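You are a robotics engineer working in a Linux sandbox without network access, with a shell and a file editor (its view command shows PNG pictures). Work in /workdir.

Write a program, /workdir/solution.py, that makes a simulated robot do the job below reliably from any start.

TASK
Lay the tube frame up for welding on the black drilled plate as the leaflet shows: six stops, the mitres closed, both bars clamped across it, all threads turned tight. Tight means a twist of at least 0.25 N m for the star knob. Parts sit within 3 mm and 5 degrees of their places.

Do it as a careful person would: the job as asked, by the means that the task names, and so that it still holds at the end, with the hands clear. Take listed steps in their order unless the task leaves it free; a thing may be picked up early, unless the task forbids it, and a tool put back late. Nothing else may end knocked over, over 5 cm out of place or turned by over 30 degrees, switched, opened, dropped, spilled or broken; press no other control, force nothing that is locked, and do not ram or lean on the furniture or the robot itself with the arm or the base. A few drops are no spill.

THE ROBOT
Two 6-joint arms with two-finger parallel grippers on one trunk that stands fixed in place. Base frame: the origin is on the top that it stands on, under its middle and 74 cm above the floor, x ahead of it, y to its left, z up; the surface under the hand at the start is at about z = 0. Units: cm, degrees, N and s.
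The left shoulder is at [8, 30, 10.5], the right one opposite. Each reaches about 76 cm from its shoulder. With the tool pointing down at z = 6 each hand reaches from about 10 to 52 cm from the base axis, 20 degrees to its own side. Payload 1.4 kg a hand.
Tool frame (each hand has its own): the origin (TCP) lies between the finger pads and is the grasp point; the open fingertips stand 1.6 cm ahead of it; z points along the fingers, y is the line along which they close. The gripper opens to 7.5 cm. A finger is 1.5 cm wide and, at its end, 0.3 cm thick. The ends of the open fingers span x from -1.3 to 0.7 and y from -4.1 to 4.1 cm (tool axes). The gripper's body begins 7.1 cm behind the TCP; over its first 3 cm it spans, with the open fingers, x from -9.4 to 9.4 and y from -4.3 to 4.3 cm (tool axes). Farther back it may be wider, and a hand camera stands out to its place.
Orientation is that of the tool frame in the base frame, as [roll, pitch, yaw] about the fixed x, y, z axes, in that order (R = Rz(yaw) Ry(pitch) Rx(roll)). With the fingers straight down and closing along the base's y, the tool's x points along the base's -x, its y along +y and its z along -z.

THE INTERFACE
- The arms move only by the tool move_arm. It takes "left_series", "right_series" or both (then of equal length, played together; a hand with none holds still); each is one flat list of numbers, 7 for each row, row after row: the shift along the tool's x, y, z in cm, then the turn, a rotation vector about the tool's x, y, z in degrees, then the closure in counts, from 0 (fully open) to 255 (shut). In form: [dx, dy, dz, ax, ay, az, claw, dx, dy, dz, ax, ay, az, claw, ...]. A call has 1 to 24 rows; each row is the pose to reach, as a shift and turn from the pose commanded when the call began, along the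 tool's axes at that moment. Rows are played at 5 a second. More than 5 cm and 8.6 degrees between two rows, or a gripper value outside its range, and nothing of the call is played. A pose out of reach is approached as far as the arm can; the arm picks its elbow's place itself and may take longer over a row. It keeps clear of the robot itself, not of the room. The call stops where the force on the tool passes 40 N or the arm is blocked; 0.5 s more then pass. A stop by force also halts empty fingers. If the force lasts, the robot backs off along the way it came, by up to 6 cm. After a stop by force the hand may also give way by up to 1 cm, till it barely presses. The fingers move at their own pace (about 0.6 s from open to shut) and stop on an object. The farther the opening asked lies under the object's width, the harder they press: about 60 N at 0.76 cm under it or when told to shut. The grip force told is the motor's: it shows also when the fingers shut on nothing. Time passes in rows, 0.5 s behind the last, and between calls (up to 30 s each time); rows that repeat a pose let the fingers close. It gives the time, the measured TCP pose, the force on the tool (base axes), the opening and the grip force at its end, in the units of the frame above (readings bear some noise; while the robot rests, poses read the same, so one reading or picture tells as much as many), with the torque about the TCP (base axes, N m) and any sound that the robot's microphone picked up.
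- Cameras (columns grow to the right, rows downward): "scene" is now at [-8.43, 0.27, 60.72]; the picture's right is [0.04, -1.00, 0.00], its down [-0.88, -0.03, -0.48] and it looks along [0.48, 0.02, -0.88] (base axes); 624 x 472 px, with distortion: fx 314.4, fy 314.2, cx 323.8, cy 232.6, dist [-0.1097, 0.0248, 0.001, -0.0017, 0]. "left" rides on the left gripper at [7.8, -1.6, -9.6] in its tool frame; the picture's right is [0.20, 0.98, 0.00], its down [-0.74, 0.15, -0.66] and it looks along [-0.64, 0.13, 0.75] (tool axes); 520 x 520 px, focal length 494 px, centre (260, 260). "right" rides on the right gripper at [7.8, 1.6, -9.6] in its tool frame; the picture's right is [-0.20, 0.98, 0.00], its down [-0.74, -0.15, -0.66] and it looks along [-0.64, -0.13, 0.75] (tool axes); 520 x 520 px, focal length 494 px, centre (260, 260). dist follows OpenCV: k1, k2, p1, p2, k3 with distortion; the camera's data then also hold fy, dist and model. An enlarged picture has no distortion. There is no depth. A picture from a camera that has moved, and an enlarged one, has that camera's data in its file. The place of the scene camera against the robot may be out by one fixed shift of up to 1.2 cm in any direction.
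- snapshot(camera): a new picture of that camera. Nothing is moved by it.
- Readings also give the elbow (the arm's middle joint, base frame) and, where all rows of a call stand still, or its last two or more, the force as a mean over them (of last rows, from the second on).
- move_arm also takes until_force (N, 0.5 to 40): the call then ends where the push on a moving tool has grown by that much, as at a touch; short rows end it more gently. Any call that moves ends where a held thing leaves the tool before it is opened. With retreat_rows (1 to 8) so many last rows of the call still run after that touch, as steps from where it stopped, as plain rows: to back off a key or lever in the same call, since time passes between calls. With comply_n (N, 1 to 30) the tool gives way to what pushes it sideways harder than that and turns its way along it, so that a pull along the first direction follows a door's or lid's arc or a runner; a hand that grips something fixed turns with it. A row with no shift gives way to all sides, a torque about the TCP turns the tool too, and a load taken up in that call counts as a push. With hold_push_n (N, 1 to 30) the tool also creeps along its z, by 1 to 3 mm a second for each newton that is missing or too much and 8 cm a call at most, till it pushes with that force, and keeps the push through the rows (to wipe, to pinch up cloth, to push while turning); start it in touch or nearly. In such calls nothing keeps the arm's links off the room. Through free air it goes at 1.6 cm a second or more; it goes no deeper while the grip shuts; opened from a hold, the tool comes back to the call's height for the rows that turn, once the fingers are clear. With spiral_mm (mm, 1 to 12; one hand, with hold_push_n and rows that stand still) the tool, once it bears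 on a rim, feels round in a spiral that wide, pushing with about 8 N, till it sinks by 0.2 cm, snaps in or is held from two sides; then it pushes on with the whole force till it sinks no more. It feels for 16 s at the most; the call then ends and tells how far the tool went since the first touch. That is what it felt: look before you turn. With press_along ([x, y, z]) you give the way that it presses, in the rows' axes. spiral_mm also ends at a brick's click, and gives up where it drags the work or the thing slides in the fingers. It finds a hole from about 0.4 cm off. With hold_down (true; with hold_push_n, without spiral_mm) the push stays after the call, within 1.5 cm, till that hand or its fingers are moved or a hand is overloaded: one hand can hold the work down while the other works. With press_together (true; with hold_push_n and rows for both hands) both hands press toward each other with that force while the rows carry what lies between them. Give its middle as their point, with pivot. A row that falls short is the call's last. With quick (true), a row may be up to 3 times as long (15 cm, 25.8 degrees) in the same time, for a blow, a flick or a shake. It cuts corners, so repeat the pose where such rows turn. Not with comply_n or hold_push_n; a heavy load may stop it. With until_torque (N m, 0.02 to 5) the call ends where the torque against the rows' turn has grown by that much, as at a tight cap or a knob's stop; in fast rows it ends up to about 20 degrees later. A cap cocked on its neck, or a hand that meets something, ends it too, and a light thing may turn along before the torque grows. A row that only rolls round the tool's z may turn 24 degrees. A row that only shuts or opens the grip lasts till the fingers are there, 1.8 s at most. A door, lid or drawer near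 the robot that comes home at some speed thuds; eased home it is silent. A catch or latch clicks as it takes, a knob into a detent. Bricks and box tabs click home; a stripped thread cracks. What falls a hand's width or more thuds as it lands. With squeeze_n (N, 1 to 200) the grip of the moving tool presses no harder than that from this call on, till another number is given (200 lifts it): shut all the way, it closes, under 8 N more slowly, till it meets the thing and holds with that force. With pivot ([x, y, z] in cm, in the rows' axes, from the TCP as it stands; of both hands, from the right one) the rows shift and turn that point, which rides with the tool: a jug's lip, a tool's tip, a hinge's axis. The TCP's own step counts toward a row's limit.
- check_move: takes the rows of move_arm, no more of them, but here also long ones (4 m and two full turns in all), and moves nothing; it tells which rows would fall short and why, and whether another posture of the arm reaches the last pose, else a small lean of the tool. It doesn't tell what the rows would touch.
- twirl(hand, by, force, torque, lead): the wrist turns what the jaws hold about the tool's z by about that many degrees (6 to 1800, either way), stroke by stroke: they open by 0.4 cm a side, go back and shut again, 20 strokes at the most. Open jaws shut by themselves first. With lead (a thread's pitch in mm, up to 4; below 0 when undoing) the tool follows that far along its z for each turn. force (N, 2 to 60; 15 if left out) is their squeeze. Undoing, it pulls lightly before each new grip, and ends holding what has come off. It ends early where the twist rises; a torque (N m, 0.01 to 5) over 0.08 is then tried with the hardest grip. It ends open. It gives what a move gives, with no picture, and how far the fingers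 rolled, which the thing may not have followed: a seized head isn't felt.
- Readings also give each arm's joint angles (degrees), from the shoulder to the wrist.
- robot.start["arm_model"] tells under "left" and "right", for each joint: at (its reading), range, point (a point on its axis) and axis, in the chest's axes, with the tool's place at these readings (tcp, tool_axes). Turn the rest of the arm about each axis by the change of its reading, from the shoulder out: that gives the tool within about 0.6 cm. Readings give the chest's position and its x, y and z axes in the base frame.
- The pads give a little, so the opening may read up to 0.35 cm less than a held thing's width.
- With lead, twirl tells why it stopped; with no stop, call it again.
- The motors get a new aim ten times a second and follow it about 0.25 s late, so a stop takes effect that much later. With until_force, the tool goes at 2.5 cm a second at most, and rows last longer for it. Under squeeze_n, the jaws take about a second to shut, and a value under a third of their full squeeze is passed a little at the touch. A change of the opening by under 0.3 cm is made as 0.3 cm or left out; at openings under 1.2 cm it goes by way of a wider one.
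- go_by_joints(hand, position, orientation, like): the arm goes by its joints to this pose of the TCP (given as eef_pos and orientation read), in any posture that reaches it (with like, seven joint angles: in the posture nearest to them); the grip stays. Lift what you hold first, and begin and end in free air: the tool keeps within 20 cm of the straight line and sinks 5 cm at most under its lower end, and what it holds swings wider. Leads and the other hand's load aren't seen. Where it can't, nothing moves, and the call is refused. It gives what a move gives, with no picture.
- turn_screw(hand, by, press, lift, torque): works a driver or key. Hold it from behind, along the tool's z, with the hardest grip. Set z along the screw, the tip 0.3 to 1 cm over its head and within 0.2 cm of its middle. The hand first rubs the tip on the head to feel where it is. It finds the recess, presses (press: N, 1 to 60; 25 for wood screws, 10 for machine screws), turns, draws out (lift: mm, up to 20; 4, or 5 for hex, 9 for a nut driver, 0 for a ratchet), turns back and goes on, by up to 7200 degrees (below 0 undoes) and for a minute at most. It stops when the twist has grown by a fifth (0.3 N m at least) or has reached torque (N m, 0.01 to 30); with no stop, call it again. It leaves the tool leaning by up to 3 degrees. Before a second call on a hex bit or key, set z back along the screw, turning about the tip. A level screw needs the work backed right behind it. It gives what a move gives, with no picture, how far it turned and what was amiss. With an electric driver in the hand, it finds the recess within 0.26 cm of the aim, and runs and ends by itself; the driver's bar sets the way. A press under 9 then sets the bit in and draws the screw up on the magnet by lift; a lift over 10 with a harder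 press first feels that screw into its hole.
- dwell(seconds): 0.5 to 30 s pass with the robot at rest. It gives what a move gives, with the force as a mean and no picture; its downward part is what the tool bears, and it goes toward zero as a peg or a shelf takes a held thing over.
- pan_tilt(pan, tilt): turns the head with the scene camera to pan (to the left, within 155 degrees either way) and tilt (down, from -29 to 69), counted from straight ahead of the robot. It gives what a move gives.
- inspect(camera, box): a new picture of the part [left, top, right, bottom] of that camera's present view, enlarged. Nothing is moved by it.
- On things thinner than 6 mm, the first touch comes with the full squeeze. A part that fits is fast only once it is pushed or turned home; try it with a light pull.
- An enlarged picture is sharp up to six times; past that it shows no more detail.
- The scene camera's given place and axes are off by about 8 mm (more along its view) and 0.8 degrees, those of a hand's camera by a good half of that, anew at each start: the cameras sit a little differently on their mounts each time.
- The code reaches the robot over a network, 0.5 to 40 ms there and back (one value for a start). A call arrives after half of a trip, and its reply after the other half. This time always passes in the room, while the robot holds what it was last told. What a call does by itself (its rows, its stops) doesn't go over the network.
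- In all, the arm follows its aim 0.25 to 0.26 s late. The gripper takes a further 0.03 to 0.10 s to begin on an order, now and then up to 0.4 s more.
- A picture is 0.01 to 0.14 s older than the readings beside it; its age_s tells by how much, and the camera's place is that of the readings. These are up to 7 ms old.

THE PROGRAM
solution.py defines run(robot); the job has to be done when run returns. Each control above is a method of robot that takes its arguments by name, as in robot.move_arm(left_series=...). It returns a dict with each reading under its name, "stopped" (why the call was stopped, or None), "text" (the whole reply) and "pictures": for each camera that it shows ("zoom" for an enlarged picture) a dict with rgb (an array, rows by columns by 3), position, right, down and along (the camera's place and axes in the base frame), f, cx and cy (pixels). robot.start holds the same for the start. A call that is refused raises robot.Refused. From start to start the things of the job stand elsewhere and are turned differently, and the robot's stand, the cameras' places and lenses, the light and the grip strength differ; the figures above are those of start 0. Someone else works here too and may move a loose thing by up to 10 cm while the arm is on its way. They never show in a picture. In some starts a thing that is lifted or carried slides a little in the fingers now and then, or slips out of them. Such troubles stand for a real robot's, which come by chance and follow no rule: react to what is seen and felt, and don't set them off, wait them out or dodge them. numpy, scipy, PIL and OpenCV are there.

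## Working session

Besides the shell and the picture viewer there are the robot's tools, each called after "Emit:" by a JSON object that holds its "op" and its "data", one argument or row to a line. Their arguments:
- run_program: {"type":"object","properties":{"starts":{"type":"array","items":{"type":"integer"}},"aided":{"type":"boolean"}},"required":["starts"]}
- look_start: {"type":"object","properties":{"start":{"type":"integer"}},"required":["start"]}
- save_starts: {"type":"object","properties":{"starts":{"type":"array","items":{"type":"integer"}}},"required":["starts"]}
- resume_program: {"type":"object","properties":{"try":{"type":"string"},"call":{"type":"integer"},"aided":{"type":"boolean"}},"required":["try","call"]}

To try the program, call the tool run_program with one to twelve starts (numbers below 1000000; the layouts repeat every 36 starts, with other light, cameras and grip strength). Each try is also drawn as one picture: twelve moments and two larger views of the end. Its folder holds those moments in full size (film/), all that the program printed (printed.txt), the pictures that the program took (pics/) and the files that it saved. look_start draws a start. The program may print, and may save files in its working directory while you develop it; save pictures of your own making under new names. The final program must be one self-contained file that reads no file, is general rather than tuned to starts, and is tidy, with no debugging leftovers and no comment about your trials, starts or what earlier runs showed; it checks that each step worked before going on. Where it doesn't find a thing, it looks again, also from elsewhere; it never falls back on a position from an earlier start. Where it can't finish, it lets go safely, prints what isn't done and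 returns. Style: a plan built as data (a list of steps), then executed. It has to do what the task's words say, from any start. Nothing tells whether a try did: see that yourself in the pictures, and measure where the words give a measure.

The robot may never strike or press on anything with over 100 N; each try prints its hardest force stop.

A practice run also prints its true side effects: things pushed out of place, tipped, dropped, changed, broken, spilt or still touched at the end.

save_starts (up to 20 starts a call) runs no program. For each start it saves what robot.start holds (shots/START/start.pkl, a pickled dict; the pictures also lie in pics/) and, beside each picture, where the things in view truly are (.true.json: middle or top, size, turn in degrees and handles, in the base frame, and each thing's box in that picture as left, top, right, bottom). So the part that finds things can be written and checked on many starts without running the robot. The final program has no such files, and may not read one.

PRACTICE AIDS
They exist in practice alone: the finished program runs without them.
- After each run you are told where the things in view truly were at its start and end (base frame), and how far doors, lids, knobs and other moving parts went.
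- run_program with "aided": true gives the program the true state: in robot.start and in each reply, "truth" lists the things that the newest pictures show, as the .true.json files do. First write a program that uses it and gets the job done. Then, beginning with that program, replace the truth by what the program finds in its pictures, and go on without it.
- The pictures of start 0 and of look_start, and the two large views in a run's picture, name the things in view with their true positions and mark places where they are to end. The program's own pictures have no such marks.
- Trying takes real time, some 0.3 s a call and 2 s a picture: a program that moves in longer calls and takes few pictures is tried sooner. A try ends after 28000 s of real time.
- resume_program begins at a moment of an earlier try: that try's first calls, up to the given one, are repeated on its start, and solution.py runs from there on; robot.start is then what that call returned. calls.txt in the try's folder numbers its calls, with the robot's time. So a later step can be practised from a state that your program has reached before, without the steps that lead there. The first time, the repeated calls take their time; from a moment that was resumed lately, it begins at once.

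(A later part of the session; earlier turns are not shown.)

```bash
cd /workdir/dev; cat parts/h_grips.py
```

```text
# ---------------------------------------------------------------- choosing grips

HOVER = 4.8
PICK_GAPS = (1.4, 0.85, 0.55, 0.35)
RELEASE_GAP = 0.4
RELAY_COST = 30.0
DRAG_COST = 50.0
STOP_HEIGHT = 3.2
DIP = 5.0
WINDING_STEP = 7.2
TUBE_TOP = PLATE_TOP + 2.5
BAR_TOP = TUBE_TOP + 1.4
SLOTS = {
    PIN: [flat_pose(x, y, PLATE_TOP - PIN_SHANK, 0) for x, y in ((-10, -10), (-10, 10), (10, -10), (10, 10), (0, -15), (0, 15))],
    LONG_TUBE: [flat_pose(7.45 * sign, 0, PLATE_TOP, 90 * sign) for sign in (-1, 1)],
    SHORT_TUBE: [flat_pose(0, 12.45 * sign, PLATE_TOP, 90 + 90 * sign) for sign in (-1, 1)],
    BAR: [flat_pose(*stud, TUBE_TOP, 0) for stud in STUDS],
    KNOB: [flat_pose(*stud, BAR_TOP, 0) for stud in STUDS],
}


class Handling:
    """The ways to hold a kind of part: tool poses in its frame with their costs, and the turns that leave it the same."""

    def __init__(self, width, entry, spins, styles, skews=(4, 8)):
        self.width, self.entry, self.skews = width, entry, skews
        self.spins = hinge(2, np.arange(spins) * 360 / spins)
        self.grips, self.costs = (np.array(column) for column in zip(*styles))


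def tip_drop(lean):
    """How far the lowest corner of a leaning finger lies under the TCP."""
    lean = math.radians(lean)
    return FINGER_TIP * math.cos(lean) + max(0.7 * math.sin(lean), -0.5 * math.sin(lean))


def beam_styles(kind, offsets, yaws):
    return [(tool_pose((offset, 0, clear + tip_drop(lean)), yaw, lean), (lean / 25) ** 2 + (offset / 2.4) ** 2 + 2 * clear)
            for offset in offsets for yaw in yaws for lean in (-25, -12, 0, 10, 20, 30, 40) for clear in (0.3, 0.4 * kind.size[2])]


def round_styles(leans, lows):
    return [(tool_pose((0, 0, low + tip_drop(lean)), 0, lean), (lean / 25) ** 2 + 2 * (lean < -20) + 1.5 * (low - lows[0]))
            for lean in leans for low in lows]


def lying_styles():
    """Grips with the fingertips, which keep off the table beside a lying pin: across its head, or by its two ends."""
    styles = [(hinge(0, side, PIN.middle) @ tool_pose(0.85 * Z, 0), 6.0) for side in (-90, 90)]
    for lean in (-118, -110, -100, -90, -75, -60, -52, -46, -42, 58, 63, 70, 80, 90, 105, 120, 132):
        slant = lean - math.copysign(90, lean)
        back = (tip_drop(slant) - 0.9) / math.cos(math.radians(slant))
        styles += [(tool_pose(level * Z, 0, lean) @ pose(-back * Z), cost) for level, cost in ((4.0, 5.0), (2.5, 10.0))]
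    return styles


HANDLING = {
    PIN: Handling(2.4, 2.8, 24, round_styles((-40, -25, -12, 0, 12, 25, 33, 40, 50, 60), (2.6, 3.4, 4.2)) + lying_styles(),
                  skews=(12, 24, 33)),
    LONG_TUBE: Handling(2.5, 3.8, 1, beam_styles(LONG_TUBE, (-9, -6, -4, -2, 0, 2, 4, 6, 9), (0, 180))),
    SHORT_TUBE: Handling(2.5, 3.8, 1, beam_styles(SHORT_TUBE, (-4.2, -3.6, -3, 0, 3, 3.6, 4.2), (0, 180))),
    BAR: Handling(2.6, 3.0, 2, beam_styles(BAR, (-6.5, -4, -2, 0, 2, 4, 6.5), (0,))),
    KNOB: Handling(3.9, 1.6, 24, round_styles((-25, -12, 0, 12, 25, 33, 40), (0.7, 1.5))),
}


def span(kind, grips):
    """The width between the pads, for tool poses in the part's frame."""
    return np.where(np.abs(grips[..., 2, 1]) > 0.7, kind.size[2], HANDLING[kind].width)


@dataclass
class Reach:
    """For each style of grip, how an arm best holds a part in one place: the cost, the tool pose and the opening."""
    cost: np.ndarray
    tool: np.ndarray
    opening: np.ndarray


@dataclass
class Carry:
    cost: float
    arm: Arm
    part: Part
    style: int
    grasp: np.ndarray
    opening: float
    slot: np.ndarray
    release: np.ndarray
    number: int = None
    setbacks: int = 0


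@dataclass
class Drag:
    cost: float
    arm: Arm
    part: Part
    grasp: np.ndarray
    opening: float
    route: np.ndarray


def way_out(tools):
    """The direction nearest to straight up in which the open fingers slide off a part."""
    across = tools[..., :3, 1]
    return unit(Z - across * across[..., 2:])


def raised(tools, height):
    tools = tools.copy()
    tools[..., :3, 3] += height * way_out(tools)
    return tools


def over_table(tools):
    """Whether the fingertips, the rails and the camera all keep over the table."""
    corners = np.array([(0.7, 0, FINGER_TIP), (-0.5, 0, FINGER_TIP), (-9.4, 0, -4.3), (9.6, 0, -9.2)])
    return (carried(tools, corners)[..., 2].min(-1) > 0.1) & (np.abs(tools[..., 2, 1]) < 0.62)


def strain(arm, tools, straight):
    """Cost of the postures for these poses, from which the hand must rise straight by so much and then to a hover."""
    room = joint_room(arm.joints_at(tools)) - 2
    able = room > 0
    if able.any():
        room[able] = np.minimum(room[able], joint_room(arm.joints_at(raised(tools[able], straight))) - 1)
        room[able] *= joint_room(arm.joints_near(raised(tools[able], HOVER + 0.5))) > 0
    return np.where(room > 0, 12 / (np.abs(room) + 3), np.inf)


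def winding_path(arm, tool, axis):
    """Postures in which the hand turns clockwise from a pose about an upright axis, half a turn at most.

    Far out it leans a little, to leave the wrist room.
    """
    tools = pose(axis) @ hinge(2, np.arange(25) * -WINDING_STEP) @ pose(-axis) @ tool
    path = arm.joints_near(tools, 3.0, np.arange(0.5, 5.1, 0.5))
    return path[np.minimum.accumulate(joint_room(path)) > 2]


def finger_room(opening, solids, tools):
    """The room that the hand has to spare in these poses, among solids and over the table."""
    skin = hand_skin(opening, 0.45)
    points = carried(tools, skin)
    extra = 0.5 * (skin[:, 2] < -4)
    return np.minimum((distance_to(solids, points) - extra).min(1), (points[..., 2] - extra).min(1) * 2) - 0.15


def crowding(bench, arm, tools, opening):
    """Cost of how near the arm comes to tall things and to itself, in these poses and over them."""
    far = np.min([arm.clearances(arm.joints_near(raised(tools, height)), bench.tall_solids(arm), opening)
                  for height in (0, HOVER)], 0)
    least = far.min(1)
    return np.where((far[:, 0] > 0.2) & (least > -1.2), 5 * ramp(least, 4, 1) + 12 * ramp(least, 1.5, -1.2), np.inf)


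def misgivings(bench, tools):
    """Cost of how near these poses are to ones that have not worked out."""
    apart = [((step_of(inverse(failed) @ tools) / np.repeat([1.5, 15], 3)) ** 2).sum(-1) for failed in bench.failures]
    return sum(6 * np.exp(-square / 2) + 10 * np.exp(-square * 8) for square in apart)


def reach_for(bench, arm, kind, frame, gaps, without=(), styles=True, skew=0.0):
    """How the arm can hold a part that lies in this frame, with one of these gaps beside each finger.

    With skew the hand leans sideways by so many degrees, and tips the part as it shuts.
    """
    handling = HANDLING[kind]
    tools = frame @ handling.spins @ nudge_about(pose(1.6 * kind.middle), skew * np.eye(6)[3]) @ handling.grips[:, None]
    widths = np.broadcast_to(span(kind, handling.grips)[:, None] + abs(skew) / 20, tools.shape[:2])
    cost, opening = np.full(widths.shape, np.inf), np.zeros(widths.shape)
    able = np.reshape(styles, (-1, 1)) & over_table(tools)
    cost[able] = strain(arm, tools[able], handling.entry if on_plate(frame[:3, 3]) else 1.5) + 10 * tools[able][:, 2, 1] ** 2
    for width in np.unique(widths[np.isfinite(cost)]):
        able = np.isfinite(cost) & (widths == width)
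        near = [planes for planes in bench.solids(without) if distance_to([planes], apply(frame, kind.skin)).min() < 15]
        spaces = np.minimum(gaps, (FULL_OPENING - width) / 2)
        rooms = np.array([in_batches(partial(finger_room, width + 2 * space, near), tools[able], 25) for space in spaces])
        costs = np.where(rooms > 0, 0.5 / (np.abs(rooms) + 0.05) + 1.5 / spaces[:, None], np.inf)
        cost[able] += costs.min(0) + 4 * abs(skew) / max(handling.skews)
        opening[able] = width + 2 * spaces[costs.argmin(0)]
    able = np.isfinite(cost)
    if able.any():
        cost[able] += crowding(bench, arm, tools[able], np.median(opening[able])) + misgivings(bench, tools[able])
    if on_plate(frame[:3, 3]):
        holes = carried(inverse(tools @ camera_seat(arm.side)), bench.empty_holes())
        slopes = holes[..., :2] / np.abs(holes[..., 2:])
        cost += 6 / (1 + ((np.abs(slopes[..., 0]) < 0.45) & (np.abs(slopes[..., 1] - 0.13) < 0.33)).sum(-1))
    if kind is KNOB and frame[2, 3] > TUBE_TOP:
        steps = np.array([len(winding_path(arm, tool, frame[:3, 3])) for tool in raised(tools[able], 0.6)])
        cost[able] += np.where(steps > 10, (25 - steps) / 2, np.inf)
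    best = np.arange(len(cost)), cost.argmin(1)
    return Reach(cost[best], tools[best], opening[best])


def pick_reach(bench, arm, part):
    """A part that is in hand already can only be held as it is; one in a tight spot or far out may be taken askew."""
    carry, handling = bench.carry, HANDLING[part.kind]
    count = len(handling.grips)
    if carry and carry.part is part:
        cost = np.where((np.arange(count) == carry.style) & (arm is carry.arm), 0.0, np.inf)
        return Reach(cost, np.tile(carry.grasp, (count, 1, 1)), np.full(count, carry.opening))
    reach = reach_for(bench, arm, part.kind, part.frame, PICK_GAPS, [part])
    if part.tilt < 45 and not on_plate(part.middle) and reach.cost.min() > 9:
        for skew in np.outer((-1, 1), handling.skews).ravel():
            other = reach_for(bench, arm, part.kind, part.frame, PICK_GAPS, [part], -handling.grips[:, 2, 2] > 0.8, skew)
            better = other.cost < reach.cost
            for mine, theirs in zip(vars(reach).values(), vars(other).values()):
                mine[better] = theirs[better]
    return reach


def place_reach(bench, arm, kind, slot, parts, styles=True):
    """Parts that lie in the slot already are no obstacles.

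    A knob goes onto its stud from an upright hand, a beam from one whose camera looks down on it.
    """
    gone = [part for part in parts if overlap(part, Part(kind, slot))]
    if kind is not PIN and on_plate(slot[:3, 3]):
        upright, forward_lean = -HANDLING[kind].grips[:, 2, 2], -HANDLING[kind].grips[:, 2, 0]
        styles = styles & (upright > 0.999 if kind is KNOB else forward_lean < 0.4)
    return reach_for(bench, arm, kind, slot, (RELEASE_GAP,), gone, styles)


def carry_of(arm, part, pick, place):
    cost = pick.cost + place.cost + HANDLING[part.kind].costs
    style = cost.argmin()
    slot = place.tool[style] @ inverse(HANDLING[part.kind].grips[style])
    return Carry(cost[style], arm, part, style, pick.tool[style], pick.opening[style], slot, place.tool[style])


def spots_for(bench, part):
    """Frames in which a part may be put by for a new grip: on the free table, and for a pin in a spare hole."""
    kind = part.kind
    yaws = np.arange(0, 180 if kind is BAR else 1 if kind is KNOB else 360, 20.0)
    rest = hinge(1, 90, (-2.7, 0, 1.2)) if kind is PIN else np.eye(4)
    places = apply(bench.base, level_grid((6, -56), (56, 57), 0, 1 / 3).reshape(-1, 3))
    solids = bench.solids([part]) + bench.parked_solids()
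    places = places[(distance_to(solids, places) > 4) & (np.abs(places[:, 1]) < 48)]
    frames = np.array([pose(place) for place in places])[:, None] @ hinge(2, yaws) @ rest
    frames = frames.reshape(-1, 4, 4)
    spine = np.outer(np.linspace(-0.5, 0.5, 9), kind.size * (X if kind.oblong else Z)) + kind.middle
    room = distance_to(solids, carried(frames, spine)).min(1) - kind.size[1] / 2
    frames, costs = frames[room > 1.5], 6 / room[room > 1.5] + 6 * (kind is PIN)
    if kind is PIN:
        spare = [pose(hole - PIN_SHANK * Z) for hole in bench.empty_holes()
                 if all(norm((hole - slot[:3, 3])[:2]) > 1 for slot in SLOTS[PIN])]
        frames, costs = np.concatenate([frames, spare]), np.append(costs, np.zeros(len(spare)))
    return frames, costs


def rough_costs(arm, kind, frames, style_costs):
    """What it costs at best to reach each of the frames with one of the cheapest styles, things around aside."""
    handling = HANDLING[kind]
    spins = handling.spins[::max(1, len(handling.spins) // 8)]
    costs, tries = np.full(len(frames), np.inf), np.zeros(len(frames))
    for style in np.argsort(style_costs)[:np.isfinite(style_costs).sum()]:
        tools = frames[:, None] @ spins @ handling.grips[style]
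        able = over_table(tools) & (np.abs(tools[..., 2, 1]) < 0.1) & (tries < (8 if kind.oblong else 3))[:, None]
        cost = np.full(able.shape, np.inf)
        cost[able] = strain(arm, tools[able], 1.5)
        costs, tries = np.minimum(costs, cost.min(1) + style_costs[style]), tries + able.any(1)
    return costs


def plan_relay(bench, part, picks, places):
    """A carry to a spot from which the part can go on into a slot, or failing that comes nearer to the plate."""
    kind, own = part.kind, HANDLING[part.kind].costs
    frames, costs = spots_for(bench, part)
    there = np.min([rough_costs(arm, kind, frames, pick.cost + own) for arm, pick in picks.items()], 0)
    onward = np.min([rough_costs(arm, kind, frames, place.cost + own) for (arm, _), place in places.items()], 0)
    nearer = 60 + np.linalg.norm(frames[:, :2, 3] - (-20, 0), axis=1) / 2
    rough = costs + there + np.minimum(onward, nearer)
    options = []
    for spot in np.argsort(rough)[:30]:
        if np.isinf(rough[spot]) or sum(carry.cost < 60 for carry in options) >= 3:
            break
        carry = min((carry_of(arm, part, pick, place_reach(bench, arm, kind, frames[spot], [part], np.isfinite(pick.cost)))
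                     for arm, pick in picks.items()), key=lambda carry: carry.cost)
        if np.isfinite(carry.cost):
            again = {arm: reach_for(bench, arm, kind, frames[spot], PICK_GAPS, [part]) for arm in picks}
            rest = min((again[arm].cost + place.cost + own).min() for (arm, _), place in places.items())
            carry.cost += costs[spot] + min(rest, nearer[spot])
            options.append(carry)
    return min(options, key=lambda carry: carry.cost, default=None)


def plan_carry(bench, kind):
    """The next carry of a part of this kind: into an open slot where one grip does it, else to a spot between, if any."""
    parts = [bench.carry.part] if bench.carry else [part for part in bench.loose if part.kind is kind]
    numbers = [number for number in range(KIT[kind]) if (kind, number) not in bench.placed]
    arms = list(bench.arms.values())
    picks = {part: {arm: pick_reach(bench, arm, part) for arm in arms} for part in parts}
    places = {(arm, number): place_reach(bench, arm, kind, SLOTS[kind][number], parts) for arm in arms for number in numbers}
    direct = [[min((carry_of(arm, part, picks[part][arm], places[arm, number]) for arm in arms), key=lambda carry: carry.cost)
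               for number in numbers] for part in parts]
    for carry in (carry for row in direct for carry in row):
        blocked = any(overlap(other, Part(kind, carry.slot)) for other in parts if other is not carry.part)
        if blocked or bench.carry and bench.carry.setbacks >= 2:
            carry.cost = np.inf
    costs = np.array([[min(carry.cost, RELAY_COST) for carry in row] for row in direct]).reshape(len(parts), len(numbers))
    pairs = sorted(zip(*linear_sum_assignment(costs)), key=lambda pair: costs[pair])
    for row, column in pairs:
        if min(pick.cost.min() for pick in picks[parts[row]].values()) > DRAG_COST:
            continue
        carry = direct[row][column]
        carry.number = numbers[column]
        relay = plan_relay(bench, parts[row], picks[parts[row]], places) if carry.cost >= RELAY_COST else None
        if relay and relay.cost < carry.cost + 10:
            return relay
        if np.isfinite(carry.cost):
            return carry
    return None


def plan_drags(bench, arm, part):
    """Pinches anywhere on a part, however askew, with motions round the arm's foot that drag it into the open."""
    kind, others = part.kind, bench.solids([part])
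    skin, axis = apply(part.frame, kind.skin), part.frame[:3, 0 if kind.oblong else 2]
    spots = part.middle + np.outer((-0.3, 0, 0.3), axis) * kind.size.max()
    spots[:, 2] = np.maximum(spots[:, 2] - 1.2, skin[:, 2].min() + 0.4)
    tools = np.array([tool_pose(spot, yaw, lean) @ pose(-FINGER_TIP * Z)
                      for spot in spots for yaw in range(0, 360, 10) for lean in (-20, -8, 0, 20, 40)])
    costs = strain(arm, tools, 1.5) + misgivings(bench, tools) + 10 * np.abs(tools[:, :3, 1] @ axis)
    tools, costs = tools[np.isfinite(costs)], costs[np.isfinite(costs)]
    feet = {side: apply(bench.base, arm_foot(side)) for side in SIDES}
    foot, outward, shares = feet[arm.side], (part.middle - feet[arm.side]) * (1, 1, 0), np.linspace(0.2, 1, 5)
    routes = np.array([[pose(foot + 0.3 * Z) @ hinge(2, math.degrees(arc * share / norm(outward))) @ pose(unit(outward) * out * share ** 3 - foot)
                        for share in shares] for arc in (-12, -8, -4, 0, 4, 8, 12) for out in (-6, 0, 5, 8) if arc or out])
    rooms = distance_to(others, carried(routes, skin)).min(2)
    radii = np.linalg.norm(carried(routes[:, -1], part.middle[None]) - list(feet.values()), axis=2).min(1)
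    tolls = np.where(rooms.min(1) > 0.1, 8 / np.maximum(rooms[:, -1], 0.1) + 3 * np.abs(radii - np.clip(radii, 18, 42)), np.inf)
    for opening in (4.2, 5.4, 6.6) * bool(len(tools)):
        room = in_batches(partial(finger_room, opening, others + part.solids), tools, 25)
        totals = costs + crowding(bench, arm, tools, opening) + np.where(room > -0.1, 0.5 / (np.abs(room + 0.1) + 0.1), np.inf)
        for best, route in product(np.argsort(totals)[:3], np.argsort(tolls)[:6]):
            poses = routes[route] @ tools[best]
            if finger_room(opening - 2, others, poses).min() > -0.1:
                cost = totals[best] + tolls[route] + strain(arm, poses, 1.5).max()
                yield Drag(cost, arm, part, tools[best], opening, routes[route])
```

```bash
cd /workdir/dev; cat parts/i_skills.py
```

```text
# ---------------------------------------------------------------- picking up


def motion(kind, old, new):
    """The least motion that takes a part from one frame to another; a round part keeps its spin, a bar either end."""
    if kind is BAR and old[:3, 0] @ new[:3, 0] < 0:
        new = new @ hinge(2, 180)
    if kind.oblong:
        return new @ inverse(old)
    return pose(new[:3, 3], turn_onto(old[:3, 2], new[:3, 2])) @ pose(-old[:3, 3])


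def hover(bench, arm, tool, heights, back=0.0):
    """Travels to the first of these heights over a pose where the arm has room; back draws the hand away from it too."""
    aways = [way_out(tool) - share * back * tool[:3, 2] * (1, 1, 0) * (tool[2, 0] < 0) for share in (1, 0)]
    postures = arm.joints_near(np.array([shifted(tool, height * away) for away in aways for height in heights]))
    postures = postures[joint_room(postures) > 0]
    if not len(postures):
        raise Setback(f"the {arm.side} hand cannot get over its aim")
    bench.travel(arm, postures[np.minimum(arm.clearances(postures, bench.tall_solids(arm)).min(1), 1.5).argmax()])


def rise(arm, height, stride=1.0):
    """Lifts the hand straight off, as far toward that height as the arm reaches."""
    tool = arm.tool
    goals = np.array([shifted(tool, way_out(tool) * height * share) for share in np.linspace(1, 0.1, 10)])
    arm.slide(goals[(joint_room(arm.joints_near(goals)) > 0).argmax()], stride)


def refit(part, views, window=0.0):
    """A resting part fitted anew from near where it is believed to be."""
    trial = slide_part(part, views[0], window) if window else part
    tip = 4.0 if 3 < part.tilt < 85 else 0.2
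    spin = 0.1 if part.kind is PIN and part.tilt < 60 else 3 if part.kind.oblong else 10
    return fit_part(trial, views, (0.4, 0.4, 0.08, tip, tip, spin), pose(trial.middle))


def refind(bench, arm, part):
    """Looks at a loose part from the hand and gives the motion by which its place has been put right."""
    view = arm.look(bench.solids([part]))
    trials = [refit(trial, [view], window) for trial in spins_of(part) for window in (0.0, 0.7, 1.5)]
    found = max(trials, key=lambda trial: trial.support + 0.15 * (trial.colour + trial.ends) - 0.05 * norm(trial.middle - part.middle))
    trace("refind", found, view, found.frame[:3, 3] - part.frame[:3, 3])
    if found.seen < 0.15:
        return np.eye(4)
    if found.support + 0.2 * found.colour < 0.68 or norm(found.middle - part.middle) > 1.5:
        bench.phantoms.append(part)
        raise Setback(f"a {part.kind.name} is not where it was")
    change, part.frame = motion(part.kind, part.frame, found.frame), found.frame
    return change


def centred(part, tool):
    """The part in the tool's frame, once the shut pads have squared it."""
    frame = inverse(tool) @ part.frame
    across = frame[:3, 2] if abs(frame[1, 2]) > 0.7 else frame[:3, 1] if part.kind.oblong else Y - frame[:3, 2] * frame[1, 2]
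    frame = pose(rotation=turn_onto(across * np.sign(across[1]), Y)) @ frame
    return Part(part.kind, shifted(frame, -Y * apply(frame, part.kind.middle)[1]))


def width_of(held):
    return float(span(held.kind, inverse(held.frame)))


def holds(arm, held):
    return -0.6 < arm.opening - width_of(held) < 0.35


def check_grip(arm, held):
    if not holds(arm, held):
        raise Setback(f"the {arm.side} hand does not hold the {held.kind.name}")


def get_round(bench, move):
    """Brings the open fingers round the part of a carry or a drag, whose grasp is put right on the way."""
    arm, part, grasp = move.arm, move.part, move.grasp
    bench.use(arm)
    arm.set_fingers(move.opening)
    bench.failures.append(grasp)
    hover(bench, arm, grasp, (7, 6, HOVER), back=1.0)
    grasp = refind(bench, arm, part) @ grasp
    bench.failures[-1] = grasp
    if not arm.allows(arm.joints_near(np.array([raised(grasp, height) for height in (HOVER - 0.7, 2, 0)]))):
        raise Barred(f"the {arm.side} hand would meet the robot at the {part.kind.name}")
    hover(bench, arm, grasp, (HOVER, HOVER - 0.7))
    up = way_out(grasp)
    top = apply(part.frame, part.kind.skin)
    top = top[np.linalg.norm((top - grasp[:3, 3])[:, :2], axis=1) < 4]
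    entry = min(((top - grasp[:3, 3]) @ up).max() + FINGER_TIP + 0.3, HOVER - RUN_UP)
    for _ in range(3):
        arm.stroke(shifted(grasp, entry * up), up, [grasp])
        grasp = refind(bench, arm, part) @ grasp
        across = grasp[:3, 1]
        miss = (arm.tool - grasp)[:3, 3] @ np.column_stack([np.cross(across, up), across, up])
        trace("miss", miss)
        if (np.abs(miss) < (0.6 if part.kind.oblong else 0.3, 0.25, 0.35)).all():
            break
        if miss[2] < 0.5:
            arm.take_up(grasp)
        rise(arm, entry)
    else:
        raise Setback(f"the fingers do not get round the {part.kind.name}")
    move.grasp = grasp


def grip(bench, carry):
    """Takes hold of a part where it lies."""
    arm, part = carry.arm, carry.part
    get_round(bench, carry)
    held = centred(part, arm.tool)
    arm.set_fingers(0.0, 5)
    trace("grip", arm.opening, arm.reply[arm.side + "_grasp_force"])
    check_grip(arm, held)
    arm.held, bench.carry = held, carry
    bench.loose = [other for other in bench.loose if other is not part]
    bench.placed = {key: other for key, other in bench.placed.items() if other is not part}
    bench.failures.pop()


def drag_out(bench, kind):
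    """Drags a part of this kind that no proper grip gets at to where one may."""
    drag = min((drag for part in bench.loose if part.kind is kind and not bench.carry for arm in bench.arms.values()
                for drag in plan_drags(bench, arm, part)), key=lambda drag: drag.cost, default=None)
    if not drag or np.isinf(drag.cost):
        raise Setback(f"no {kind.name} is found that can be brought to its place")
    trace("drag", drag.cost, drag.arm.side, drag.grasp[:3, 3], (drag.route[-1] @ drag.grasp)[:3, 3], drag.opening, drag.arm.joints_at(drag.grasp).round())
    get_round(bench, drag)
    drag.arm.set_fingers(0.0, 5)
    trace("pinch", drag.arm.opening)
    drag.arm.follow(drag.arm.line([drag.arm.tool, *drag.route @ drag.grasp], 0.6))
    drag.arm.set_fingers(drag.opening)
    rise(drag.arm, 6.0)


def head_views(bench, part):
    """Enlarged scene pictures of a part: one, or one of either end of a long tube."""
    length = part.kind.size[0]
    spans = [(sign * (length / 2 - 3), 7) for sign in (-1, 1)] if length > 20 else [(0, max(5, length / 2 + 1.5))]
    views = [bench.head.zoom(apply(part.frame, part.kind.middle + offset * X), reach) for offset, reach in spans]
    for view in views:
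        view.screens = bench.solids([part]) + bench.arm_solids()
    return views


def between_ends(part, views):
    """A beam shifted along itself to where the head sees its ends, if it does."""
    trials = [Part(part.kind, part.frame @ pose(X * shift)) for shift in (0, -0.9, 0.9)]
    found = max((fit_part(trial, views, (0.4, 0.05, 0.05, 0.1, 0.2, 0.2), trial.frame, (0.45, 0.3, 0.15, 0.08)) for trial in trials),
                key=lambda trial: trial.support + trial.ends)
    shift = (inverse(part.frame) @ found.frame)[0, 3] if found.ends > 0.6 else 0.0
    return Part(part.kind, part.frame @ pose(X * shift), found.support, ends=found.ends)


def beam_in_hand(part, tool, view, others):
    """A held beam as the hand's view and the head's show it; it may have slid or swung between the pads."""
    pivot = pose(tool[:3, 3], part.frame[:3, :3])

    def fitted(trial, reaches):
        trial = fit_part(trial, [view], (0.12, 0.06, 0.25, 0.6, 4, 0.6), pivot, reaches)
        return trial, between_ends(trial, others)

    part = between_ends(part, others)
    near, far = fitted(part, (0.15, 0.08))
    if near.support < 0.8:
        swung = [Part(part.kind, nudge_about(pivot, np.array([0, 0, drop, 0, swing, 0])) @ part.frame)
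                 for drop in (0.5, 0, -0.5, -1) for swing in range(-40, 41, 5)]
        swung = sorted((fit_part(trial, [view], (0.3, 0.06, 0.25, 0.6, 4, 0.6), pivot) for trial in swung), key=lambda trial: -trial.support)
        best = max((fitted(trial, (0.15, 0.08)) for trial in swung[:6]), key=lambda pair: pair[0].support + pair[1].support)
        if best[0].support + best[1].support > near.support + far.support + 0.12:
            near, far = best
    trace("ends", far, *others, far.ends)
    return Part(part.kind, far.frame, near.support)


def round_in_hand(part, tool, view):
    """A held pin or knob as the hand's view shows it; seen end on, a slight swing between the pads does not show."""
    part = Part(part.kind, tool @ centred(part, tool).frame)
    end_on = angle_between(part.frame[:3, 2], view.frame[:3, 3] - part.middle) < 22
    spread = (0.25, 0.06, 0.25, 0.6, 0.3 if end_on else 4, 8 if part.kind is KNOB else 0.6)
    found = max((fit_part(trial, [view], spread, tool) for trial in spins_of(part)), key=lambda trial: trial.merit)
    if found.support < (0.65 if end_on else 0.8):
        swung = [Part(part.kind, nudge_about(tool, np.array([0, 0, drop, 0, swing, 0])) @ found.frame)
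                 for drop in (-0.5, 0, 0.5, 1) for swing in range(-30, 31, 10)]
        found = max([found] + [fit_part(trial, [view], spread, tool) for trial in swung],
                    key=lambda trial: trial.merit + 0.08 * (trial is found))
    return found


def inspect_load(bench, arm, view):
    """Finds anew how the part sits in the fingers; gives it as it hangs in the room."""
    check_grip(arm, arm.held)
    tool = view.frame @ inverse(arm.camera) @ arm.tool
    part = Part(arm.held.kind, tool @ arm.held.frame)
    found = beam_in_hand(part, tool, view, head_views(bench, part)) if part.kind.oblong else round_in_hand(part, tool, view)
    trace("load", found, view, step_of(inverse(tool) @ found.frame @ inverse(arm.held.frame)))
    if found.support > 0.45:
        arm.held = Part(part.kind, inverse(tool) @ found.frame)
    return Part(part.kind, tool @ arm.held.frame)


# ---------------------------------------------------------------- putting down


def aim_at(bench, arm, slot):
    """Looks at the plate and the held part, and gives the tool pose that has the part in the slot."""
    view = bench.sight_plate(arm)
    trace("holes", view.holes, step_of(inverse(arm.camera) @ view.frame))
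    part = inspect_load(bench, arm, view)
    return motion(part.kind, part.frame, slot) @ arm.tool


def height_over(arm, goal):
    return arm.tool[2, 3] - goal[2, 3]


def off(slot, along=0.0, inward=0.0, height=0.0, dip=0.0):
    """The motion that takes a part out of its slot by so much, its +x end dipped by so many degrees."""
    return nudge_about(slot, np.array([along, inward, height, 0, dip, 0]))


def approach(bench, arm, slot, route):
    """Takes the held part along a route of offsets from its slot, once its aim holds at the first of them."""
    goal = aim_at(bench, arm, slot)
    up = (route[0] - route[1]) @ slot[:, 3]
    up = up[:3] / up[2]
    for _ in range(3):
        arm.stroke(route[0] @ goal, up)
        arm.take_up(route[0] @ goal)
        goal = aim_at(bench, arm, slot)
        miss = (arm.tool - route[0] @ goal)[:3, 3]
        trace("aim", miss, arm.trim)
        if norm(miss * (1, 1, 0.6)) < 0.2:
            break
    arm.stroke(route[0] @ goal, up, [offset @ goal for offset in route[1:]], 0.25)
    trace("enter", (arm.tool - route[-1] @ goal)[:3, 3], arm.reply[arm.side + "_force"])
    return goal


def circle(arm, middle, radii):
    """Goes once round a pose, level, at radii that grow from the first to the second."""
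    steps = ring(1, 0, 12) * np.linspace(*radii, 12)[:, None]
    arm.follow(arm.joints_at(np.array([shifted(middle, step) for step in steps])))


def press(arm, goal, way, most):
    """Pushes ever harder toward a pose, till the tool is there or the push has grown to most."""
    for force in np.arange(0, most + 0.1, 0.3):
        arm.push = force * way
        arm.follow(arm.joints_at(goal[None]))
        trace("push", force, (arm.tool - goal)[:3, 3], step_of(inverse(goal) @ arm.tool)[3:])
        if (arm.tool - goal)[:3, 3] @ way > -0.03:
            break


def touch_down(arm, goal):
    """Lowers the held part till it bears on what is under it, with a wiggle where it binds."""
    for _ in range(3):
        arm.slide(shifted(goal, -0.3 * Z), 0.4)
        trace("down", (arm.tool - goal)[:3, 3], arm.reply[arm.side + "_force"])
        if height_over(arm, goal) < 0.35:
            return
        circle(arm, shifted(goal, -0.7 * Z), (0.3, 0.5))
    raise Setback(f"the {arm.held.kind.name} sticks on its way down")


def feel_in(bench, arm, slot, level):
    """Lowers the held part into or onto a round mate that it meets at that height, spiralling on the rim if need be."""
    for attempt in range(4):
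        inside = off(slot, height=level - 1.2)
        goal = approach(bench, arm, slot, [off(slot, height=level + 0.4), inside])
        rim = min(height_over(arm, goal), level + 0.2)
        radii = np.linspace(0.1, 0.7 + 0.1 * attempt, 7)
        for span in zip(radii, radii[1:]):
            if height_over(arm, goal) < level - 0.65 or height_over(arm, goal) < rim - 0.3:
                return touch_down(arm, goal)
            circle(arm, shifted(goal, (rim - 0.55) * Z), span)
            trace("feel", (arm.tool - goal)[:3, 3], arm.reply[arm.side + "_force"])
        rise(arm, 1.5)
    raise Setback(f"the {arm.held.kind.name} does not go into its place")


def settle(bench, arm, slot, goal, within):
    """Sets the held beam down over again till its miss along, across and in heading is within these."""
    bias, level = np.zeros(6), np.array([1, 1, 0, 0, 0, 1])
    for _ in range(4):
        aim = nudge_about(slot, bias) @ goal
        arm.stroke(off(slot, height=0.1) @ aim, Z, [off(slot, height=-0.25) @ aim], 0.3)
        goal = aim_at(bench, arm, slot)
        miss = step_of(inverse(slot) @ arm.tool @ inverse(goal) @ slot)
        trace("settle", miss)
        if (np.abs(miss[level > 0]) < within).all():
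            break
        bias -= 0.6 * miss * level
    if height_over(arm, goal) > 0.5:
        raise Setback(f"something lies under the {arm.held.kind.name}")
    return goal


def work_in(arm, slot, goal):
    """Slides the held short tube to a pose with a dying sway, by which it finds the middle between two mitres."""
    bias = np.zeros(2)
    for sway in np.linspace(0.25, 0.0, 7):
        arm.follow(arm.joints_near(np.array([off(slot, bias[0] + sway * way, bias[1], -0.1) @ goal for way in (1, 1, -1, -1, 0)])))
        miss = ((goal - arm.tool)[:3, 3] @ slot[:3, :3])[:2]
        trace("work", miss, bias)
        if norm(miss) < 0.05:
            break
        bias += np.clip(miss * (0.4, 0.9), -0.15, 0.15)


def put_by(bench, carry):
    """Sets a part down on the table, where it rights itself if it hangs askew."""
    arm = carry.arm
    goal = aim_at(bench, arm, carry.slot)
    if gap(goal, carry.release)[1] > 12:
        goal = carry.release
    arm.stroke(shifted(goal, 2.5 * Z), Z, [shifted(goal, -0.3 * Z)])
    if height_over(arm, goal) > 0.6:
        arm.slide(shifted(goal, -1.2 * Z), 0.3)


def seat_stop(bench, carry):
    feel_in(bench, carry.arm, carry.slot, PIN_SHANK)


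def lay_long_tube(bench, carry):
    arm, slot = carry.arm, carry.slot
    inside = off(slot, inward=0.2, height=STOP_HEIGHT - 1.2)
    goal = approach(bench, arm, slot, [off(slot, inward=0.35, height=STOP_HEIGHT + 0.4), inside])
    if height_over(arm, inside @ goal) > 0.7:
        raise Setback("the long tube does not go down between the stops")
    true_long_tube(bench, arm, slot, goal)


def true_long_tube(bench, arm, slot, goal):
    """Midway between the plate's ends, and out against the stops."""
    goal = settle(bench, arm, slot, goal, (0.08, 0.3, 1.5))
    press(arm, off(slot, inward=-0.2, height=-0.15) @ goal, -slot[:3, 1], 1.5)


def lay_short_tube(bench, carry):
    """Against its stop with one end dipped, along to that mitre, the other end down, and in till the mitres close."""
    arm, slot = carry.arm, carry.slot
    rooms = {end: joint_room(arm.joints_at(off(slot, height=3.5, dip=DIP * end) @ carry.release)) for end in (-1, 1)}
    end = max(rooms, key=rooms.get)
    route = [off(slot, along * end, inward, height, DIP * end)
             for along, inward, height in ((-0.5, 0.3, 3.7), (-0.5, 0.15, 2.85), (-0.4, -0.35, 2.55), (0.35, -0.35, 2.5))]
    for force in (0.6, 2.4, 4.2):
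        goal = approach(bench, arm, slot, route)
        press(arm, off(slot, 0.45 * end, -0.35, 2.5, DIP * end) @ goal, end * slot[:3, 0], force)
        arm.push = np.minimum(1, 0.6 / (norm(arm.push) + 1e-6)) * arm.push
        arm.follow(arm.line([route[-1] @ goal, *(off(slot, 0.45 * end, -0.35, height) @ goal for height in (1.4, 0.5))], 0.3))
        arm.push = np.zeros(3)
        trace("level", (arm.tool - goal)[:3, 3], step_of(inverse(goal) @ arm.tool)[3:], arm.reply[arm.side + "_force"])
        if height_over(arm, goal) < 1.25:
            break
        rise(arm, 2.5)
    else:
        raise Setback("the short tube does not go down between its stop and the mitres")
    touch_down(arm, off(slot, inward=-0.1) @ goal)
    work_in(arm, slot, off(slot, inward=0.16) @ aim_at(bench, arm, slot))


def lay_bar(bench, carry):
    feel_in(bench, carry.arm, carry.slot, STUD_TOP - TUBE_TOP)


def true_bar(bench, arm, slot, goal):
    settle(bench, arm, slot, goal, (0.2, 0.2, 1.5))


def start_knob(bench, carry):
    """Sets the knob on its stud and turns it on, till it stays there against a light pull."""
    arm, slot = carry.arm, carry.slot
    for _ in range(3):
        goal = approach(bench, arm, slot, [off(slot, height=1.5), off(slot, height=0.5)])
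        path = winding_path(arm, shifted(goal, 0.6 * Z), slot[:3, 3])
        if len(path) < 7:
            raise Setback(f"the {arm.side} hand has no room to turn the star knob")
        arm.follow(path[1:], until_torque=WINDING_TORQUE)
        before = arm.tool
        arm.slide(shifted(before, 0.9 * Z), 0.3)
        trace("pull", len(path), height_over(arm, before), (before - goal)[:3, 3], arm.reply[arm.side + "_force"])
        if height_over(arm, before) < 0.5:
            arm.slide(before, 0.3)
            return
        rise(arm, 1.5)
        hover(bench, arm, carry.release, (HOVER,))
    raise Setback("the star knob does not take the thread")


SETTERS = {PIN: seat_stop, LONG_TUBE: lay_long_tube, SHORT_TUBE: lay_short_tube, BAR: lay_bar, KNOB: start_knob}


def let_go(bench, arm):
    """Opens the fingers and draws them off; gives the part as it is believed to lie."""
    part, width = Part(arm.held.kind, arm.tool @ arm.held.frame), width_of(arm.held)
    arm.held = bench.carry = None
    bench.loose.append(part)
    arm.relax()
    arm.set_fingers(width + 2 * RELEASE_GAP)
    rise(arm, 6.0, 0.7)
    return part


def set_down(bench, arm):
    """Lowers the held part where it is, till it bears on something, and lets go."""
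    for _ in range(40):
        goal = shifted(arm.tool, -Z)
        arm.slide(goal, 0.5)
        if height_over(arm, goal) > 0.6:
            break
    let_go(bench, arm)


def offset_from(part, slot):
    """Shifts and turns of a part from its slot, in the slot's axes."""
    return step_of(inverse(slot) @ motion(part.kind, slot, part.frame) @ slot)


def measure(part, slot, views):
    """The part fitted as one that has gone into its slot: a beam lies level there, a round part stands on its axis."""
    along, across, height, _, _, yaw = offset_from(part, slot)
    if part.kind.oblong:
        return fit_part(Part(part.kind, slot @ flat_pose(along, across, 0, yaw)), views, (0.3, 0.3, 0.02, 0.1, 0.1, 2))
    spread = (0.05, 0.05, 0.4, 0.5, 0.5, 10 if part.kind is KNOB else 0.1)
    return max((fit_part(trial, views, spread) for level in (0, max(height, 0.4))
                for trial in spins_of(Part(part.kind, slot @ pose(level * Z)))), key=lambda found: found.support)


def is_seated(part, slot):
    """Whether a part has gone into its slot, if perhaps askew."""
    offset = np.abs(offset_from(part, slot))
    limits = (0.9, 0.9, 0.3, 4, 4, 12) if part.kind.oblong else (0.3, 0.3, 1.4 if part.kind is KNOB else 0.35, 5, 5, 180)
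    return part.support > 0.45 and (offset < limits).all()


def leave_in(bench, arm, number):
    """Lets go of a part in its slot and checks that it lies there; what is in doubt is left for the next survey."""
    part = let_go(bench, arm)
    slot = SLOTS[part.kind][number]
    views = [bench.sight_plate(arm, without=[part])] + (head_views(bench, part) if part.kind.oblong else [])
    found = measure(part, slot, views)
    trace("measure", found, *views, offset_from(found, slot))
    bench.loose.remove(part)
    bench.placed[part.kind, number] = found if is_seated(found, slot) else part
    if not is_seated(found, slot):
        raise Setback(f"the {part.kind.name} is not seen to lie where it was put")


def deliver(bench, carry):
    """Takes the held part to where a carry ends, and leaves it there."""
    arm = carry.arm
    bench.failures.append(carry.release)
    hover(bench, arm, carry.release, (6, HOVER))
    (SETTERS[carry.part.kind] if on_plate(carry.slot[:3, 3]) else put_by)(bench, carry)
    bench.failures.pop()
    if carry.number is None:
        let_go(bench, arm).frame = carry.slot
    else:
        leave_in(bench, arm, carry.number)


def regrip(bench, kind, number):
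    """Takes hold of a part that lies in its slot; gives the arm."""
    part = bench.placed[kind, number]
    reaches = {arm: pick_reach(bench, arm, part) for arm in bench.arms.values()}
    carry = min((carry_of(arm, part, reach, reach) for arm, reach in reaches.items()), key=lambda carry: carry.cost)
    if np.isinf(carry.cost):
        raise Setback(f"the {kind.name} cannot be gripped where it lies")
    grip(bench, carry)
    return carry.arm


# ---------------------------------------------------------------- tightening

WINDING_HEIGHT = BAR_TOP + 3.1
WINDING_OPENING = 6.5
WINDING_TORQUE = 0.3
TIGHT_TORQUE = 0.55


def winding_stroke(bench, arm, stud):
    """The longest stroke in which the hand can turn a knob on this stud: its first pose and its postures."""
    tools = np.array([tool_pose((*stud, WINDING_HEIGHT), yaw) for yaw in np.arange(0, 360, WINDING_STEP)])
    strokes = [(np.eye(4), np.zeros((0, 6)))]
    for tool in tools[joint_room(arm.joints_near(raised(tools, HOVER))) > 0]:
        path = winding_path(arm, tool, tool[:3, 3])
        if len(path):
            strokes.append((tool, path[np.minimum.accumulate(arm.clearances(path, bench.fixtures[-3:]).min(1)) > 1.0]))
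    return max(strokes, key=lambda stroke: len(stroke[1]) - stroke[1][:, 3].max(initial=70) / 10)


def holds_twist(arm, path):
    """Turns on in small steps till the soft wrist trails by as much as the wanted twist bends it."""
    for goal in [posture for pair in zip(path[:6], path[1:]) for posture in np.linspace(*pair, 4)[1:]]:
        arm.follow([goal])
        twist = step_of(inverse(forward(arm.side, arm.posture)) @ forward(arm.side, goal))[5] / SOFTNESS[5]
        trace("twist", twist, arm.reply[arm.side + "_moment"][2])
        if twist > TIGHT_TORQUE and arm.reply[arm.side + "_moment"][2] > TIGHT_TORQUE:
            return True
    return False


def tighten(bench, number):
    """Winds a started knob down, stroke by stroke, till it is tight."""
    knob = bench.placed[KNOB, number]
    strokes = {arm: winding_stroke(bench, arm, STUDS[number]) for arm in bench.arms.values()}
    arm = max(strokes, key=lambda arm: (len(strokes[arm][1]), -norm(apply(bench.base, arm_foot(arm.side))[:2] - STUDS[number])))
    (tool, path), stiff = strokes[arm], False
    if len(path) < 5:
        raise Setback("no hand has room to turn the star knob")
    bench.use(arm)
    arm.set_fingers(WINDING_OPENING)
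    hover(bench, arm, tool, (HOVER,))
    bench.sight_plate(arm)
    arm.stroke(shifted(tool, 2.0 * Z), Z, [tool])
    path = winding_path(arm, tool, tool[:3, 3])[:len(path)]
    for _ in range(math.ceil(10 * 360 / WINDING_STEP / len(path))):
        arm.set_fingers(0.0, 3)
        check_grip(arm, centred(knob, arm.tool))
        if stiff and holds_twist(arm, path):
            bench.tight.add(number)
            break
        stiff = not stiff and not arm.follow(path[1:], until_torque=WINDING_TORQUE)
        trace("wind", len(path), stiff, arm.tool[:3, 3], arm.reply[arm.side + "_moment"][2])
        arm.set_fingers(WINDING_OPENING, 2)
        arm.follow(path[:np.abs(path - arm.q).sum(1).argmin() + 1:3][::-1], quick=True)
    arm.relax()
    arm.set_fingers(WINDING_OPENING)
    rise(arm, 6.0, 0.7)
    if number not in bench.tight:
        bench.loose.append(bench.placed.pop((KNOB, number)))
        raise Setback("the star knob turns without getting tight")
    knob.frame = SLOTS[KNOB][number]
```

```bash
cd /workdir/dev; cat parts/j_plan.py
```

```text
# ---------------------------------------------------------------- the steps

MOST_SETBACKS = 30
CLOSED_GAP = 0.12


def seen_from_head(bench, key):
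    """A placed part as enlarged scene pictures show it now."""
    part = bench.placed[key]
    views = head_views(bench, part)
    found = measure(part, SLOTS[key[0]][key[1]], views)
    trace("head", found, *views, offset_from(found, SLOTS[key[0]][key[1]]))
    return found


def covered(bench, kind):
    """Whether a part lies on top of those of this kind."""
    return kind.oblong and any(other is KNOB or other is BAR and kind is not BAR for other, _ in bench.placed)


def survey(bench):
    """With both arms out of the way, checks what has been placed and finds all that lies loose."""
    bench.use(None)
    view = bench.head.panorama()
    bench.head.register(view, FINE_DOUBT)
    for key in [key for key in bench.placed if key[0] is not KNOB or key[1] not in bench.tight]:
        found = seen_from_head(bench, key)
        if is_seated(found, SLOTS[key[0]][key[1]]):
            bench.placed[key] = found
        elif found.seen > 0.3 and not covered(bench, key[0]):
            del bench.placed[key]
    bench.take_stock(view)
    for part in [part for part in bench.loose if part.kind in SLOTS]:
        for number, slot in enumerate(SLOTS[part.kind]):
            if is_seated(part, slot):
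                bench.loose.remove(part)
                bench.placed[part.kind, number] = part


def calibrate(bench, side):
    bench.calibrate(bench.arms[side])


def find_all(bench):
    if bench.missing():
        bench.search(list(KIT) + [BLOCK])


def lay_all(bench, kind):
    """Brings every part of a kind into a slot, by way of a spot between where one grip cannot do it."""
    for _ in range(4 * KIT[kind] + 20):
        if all((kind, number) in bench.placed for number in range(KIT[kind])):
            return
        if not bench.carry and not any(part.kind is kind for part in bench.loose):
            bench.search([kind])
        carry = plan_carry(bench, kind)
        if not carry:
            drag_out(bench, kind)
            survey(bench)
            continue
        trace("carry", kind.name, carry.arm.side, carry.number, carry.cost, carry.part.frame[:3, 3], carry.slot[:3, 3],
              carry.arm.joints_at(carry.grasp).round(), carry.arm.joints_at(carry.release).round(), carry.opening)
        if not bench.carry:
            try:
                grip(bench, carry)
            except Barred:
                continue
            rise(carry.arm, 6.0)
        deliver(bench, carry)
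        checkpoint(bench, kind.name)
    raise Setback(f"a {kind.name} does not get to its place")


def true_up(bench, kind, setter, within):
    """Sets right each beam whose miss along, across or in heading is beyond these."""
    for number, slot in 2 * list(enumerate(SLOTS[kind])):
        if not covered(bench, kind) and (np.abs(offset_from(bench.placed[kind, number], slot)[[0, 1, 5]]) > within).any():
            arm = regrip(bench, kind, number)
            setter(bench, arm, slot, aim_at(bench, arm, slot))
            leave_in(bench, arm, number)


def mitre_gap(bench, slot, end):
    """Width of the dark line in the mitre at one end of a short tube's slot."""
    corner = slot @ flat_pose(7.45 * end, 0, 2.5, -45 if end > 0 else 45)
    view = bench.head.zoom(corner[:3, 3], 4)
    profile = np.median(sample(view.grey, view.project(apply(corner, level_grid((-1, -0.8), (1, 0.8), 0, 50)))), 0)
    steel = min(np.median(profile[:15]), np.median(profile[-15:]))
    return ramp(1 - profile / steel, 0.1, 0.5).sum() / 50


def between_mitres(bench, part, behind, ahead):
    """A short tube shifted along itself to where it leaves these gaps to the long tubes, which hide its ends."""
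    tubes = [planes for (kind, _), other in bench.placed.items() if kind is LONG_TUBE for planes in other.solids]
    first, second = distance_to(tubes, apply(part.frame, [(7.45 * end, 0, 1.25) for end in (-1, 1)]))
    return Part(part.kind, part.frame @ pose(X * (behind - ahead - first + second) / math.sqrt(2)), part.support)


def close_mitres(bench):
    """Slides each short tube toward whichever of its mitres gapes, as far as its place allows."""
    for number, slot in 2 * list(enumerate(SLOTS[SHORT_TUBE])) * (not covered(bench, SHORT_TUBE)):
        bench.use(None)
        behind, ahead = (mitre_gap(bench, slot, end) for end in (-1, 1))
        bench.placed[SHORT_TUBE, number] = between_mitres(bench, seen_from_head(bench, (SHORT_TUBE, number)), behind, ahead)
        now = offset_from(bench.placed[SHORT_TUBE, number], slot)[:2]
        wanted = now + np.array([ahead - behind, ahead + behind]) / math.sqrt(2) + (0, 0.03)
        wanted *= min(1.0, 0.24 / norm(wanted))
        trace("mitres", number, behind, ahead, now, wanted)
        if max(behind, ahead) > CLOSED_GAP and norm(wanted - now) > 0.07 or norm(now) > 0.29:
            arm = regrip(bench, SHORT_TUBE, number)
            work_in(arm, slot, off(slot, *wanted) @ aim_at(bench, arm, slot))
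            leave_in(bench, arm, number)
    checkpoint(bench, "mitres")


def tighten_all(bench):
    for number in range(KIT[KNOB]):
        if number not in bench.tight:
            tighten(bench, number)


def check_work(bench):
    """With the hands clear, looks at every placed part once more; gives up on one that is off its place and clamped."""
    bench.use(None)
    for kind, number in bench.placed:
        found, slot = seen_from_head(bench, (kind, number)), SLOTS[kind][number]
        offset = offset_from(found, slot)
        if found.seen > 0.3 and not is_seated(found, slot) and not covered(bench, kind) and not bench.tight:
            raise Setback(f"a {kind.name} has left its place")
        if found.seen > 0.3 and (found.support < 0.45 or norm(offset[:3]) > 0.35 or norm(offset[3:]) > 5) and bench.tight:
            print(f"Not done: {kind.name} {number + 1} seems to be off its place.")


# ---------------------------------------------------------------- the plan


@dataclass
class Step:
    aim: str
    action: callable
    arguments: tuple = ()


PLAN = [
    Step("look over the bench", survey),
    Step("learn the left arm's errors", calibrate, ("left",)),
    Step("learn the right arm's errors", calibrate, ("right",)),
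    Step("find what the head does not see", find_all),
    Step("set the six stops", lay_all, (PIN,)),
    Step("lay the long tubes", lay_all, (LONG_TUBE,)),
    Step("true up the long tubes", true_up, (LONG_TUBE, true_long_tube, (0.16, 0.25, 1.2))),
    Step("lay the short tubes", lay_all, (SHORT_TUBE,)),
    Step("close the mitres", close_mitres),
    Step("check the frame", check_work),
    Step("lay the bars across", lay_all, (BAR,)),
    Step("square the bars", true_up, (BAR, true_bar, (0.3, 0.3, 2.5))),
    Step("start the star knobs", lay_all, (KNOB,)),
    Step("tighten the star knobs", tighten_all),
    Step("check the work", check_work),
]


def first_open(bench, reached):
    """The step to go on with: an earlier one, if a part that it placed has left its slot or may have been pushed."""
    for index, step in enumerate(PLAN[:reached + 1]):
        if step.action is lay_all and sum(kind in step.arguments for kind, _ in bench.placed) < KIT[step.arguments[0]]:
            return index - (PLAN[index - 1].action is true_up and not bench.carry)
    return reached


def free_hands(bench):
    """Takes the strain off both arms, opens fingers that hold nothing and lifts the hands off the work."""
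    for arm in bench.arms.values():
        arm.relax()
        if arm.held and not holds(arm, arm.held):
            arm.held = bench.carry = None
        if not arm.held and arm.claw == 255:
            arm.set_fingers(min(arm.opening + 1.5, FULL_OPENING))
        if arm.tool[2, 3] < 13:
            with suppress(Barred):
                rise(arm, 5.0)


def recover(bench):
    """After a setback: looks round anew, unless a part is still well held."""
    free_hands(bench)
    if bench.carry:
        bench.carry.setbacks += 1
    else:
        survey(bench)


def stand_down(bench):
    """Puts by whatever is still held, on the spot if nothing else will do, and parks the arms."""
    for _ in range(3):
        try:
            free_hands(bench)
            if bench.carry:
                carry = bench.carry
                picks = {carry.arm: pick_reach(bench, carry.arm, carry.part)}
                relay = carry.setbacks < 4 and plan_relay(bench, carry.part, picks, {(carry.arm, 0): picks[carry.arm]})
                carry.setbacks = 4
                deliver(bench, relay) if relay else set_down(bench, carry.arm)
            return bench.use(None)
        except (Setback, bench.robot.Refused) as trouble:
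            print(f"While letting go: {trouble}")


def execute(bench, index=0):
    """Works through the plan; gives the steps that are left undone."""
    setbacks, troubled = 0, False
    while index < len(PLAN) and setbacks < MOST_SETBACKS:
        try:
            if troubled:
                recover(bench)
                index, troubled = first_open(bench, index), False
                checkpoint(bench, f"recovered, step {index}")
            trace("STEP", index, PLAN[index].aim, bench.arms["left"].reply["t"], bench.arms["right"].reply["t"])
            PLAN[index].action(bench, *PLAN[index].arguments)
            index += 1
            checkpoint(bench, f"step {index} next")
        except (Setback, bench.robot.Refused) as trouble:
            print(f"While trying to {PLAN[index].aim}: {trouble}")
            trace("SETBACK", trouble)
            setbacks, troubled = setbacks + 1, True
    return PLAN[index:]


def run(robot):
    try:
        bench = Bench(robot)
    except Setback as trouble:
        print(f"Nothing is done: {trouble}.")
        return
    undone = execute(bench)
    stand_down(bench)
    for step in undone:
        print(f"Not done: {step.aim}.")
```

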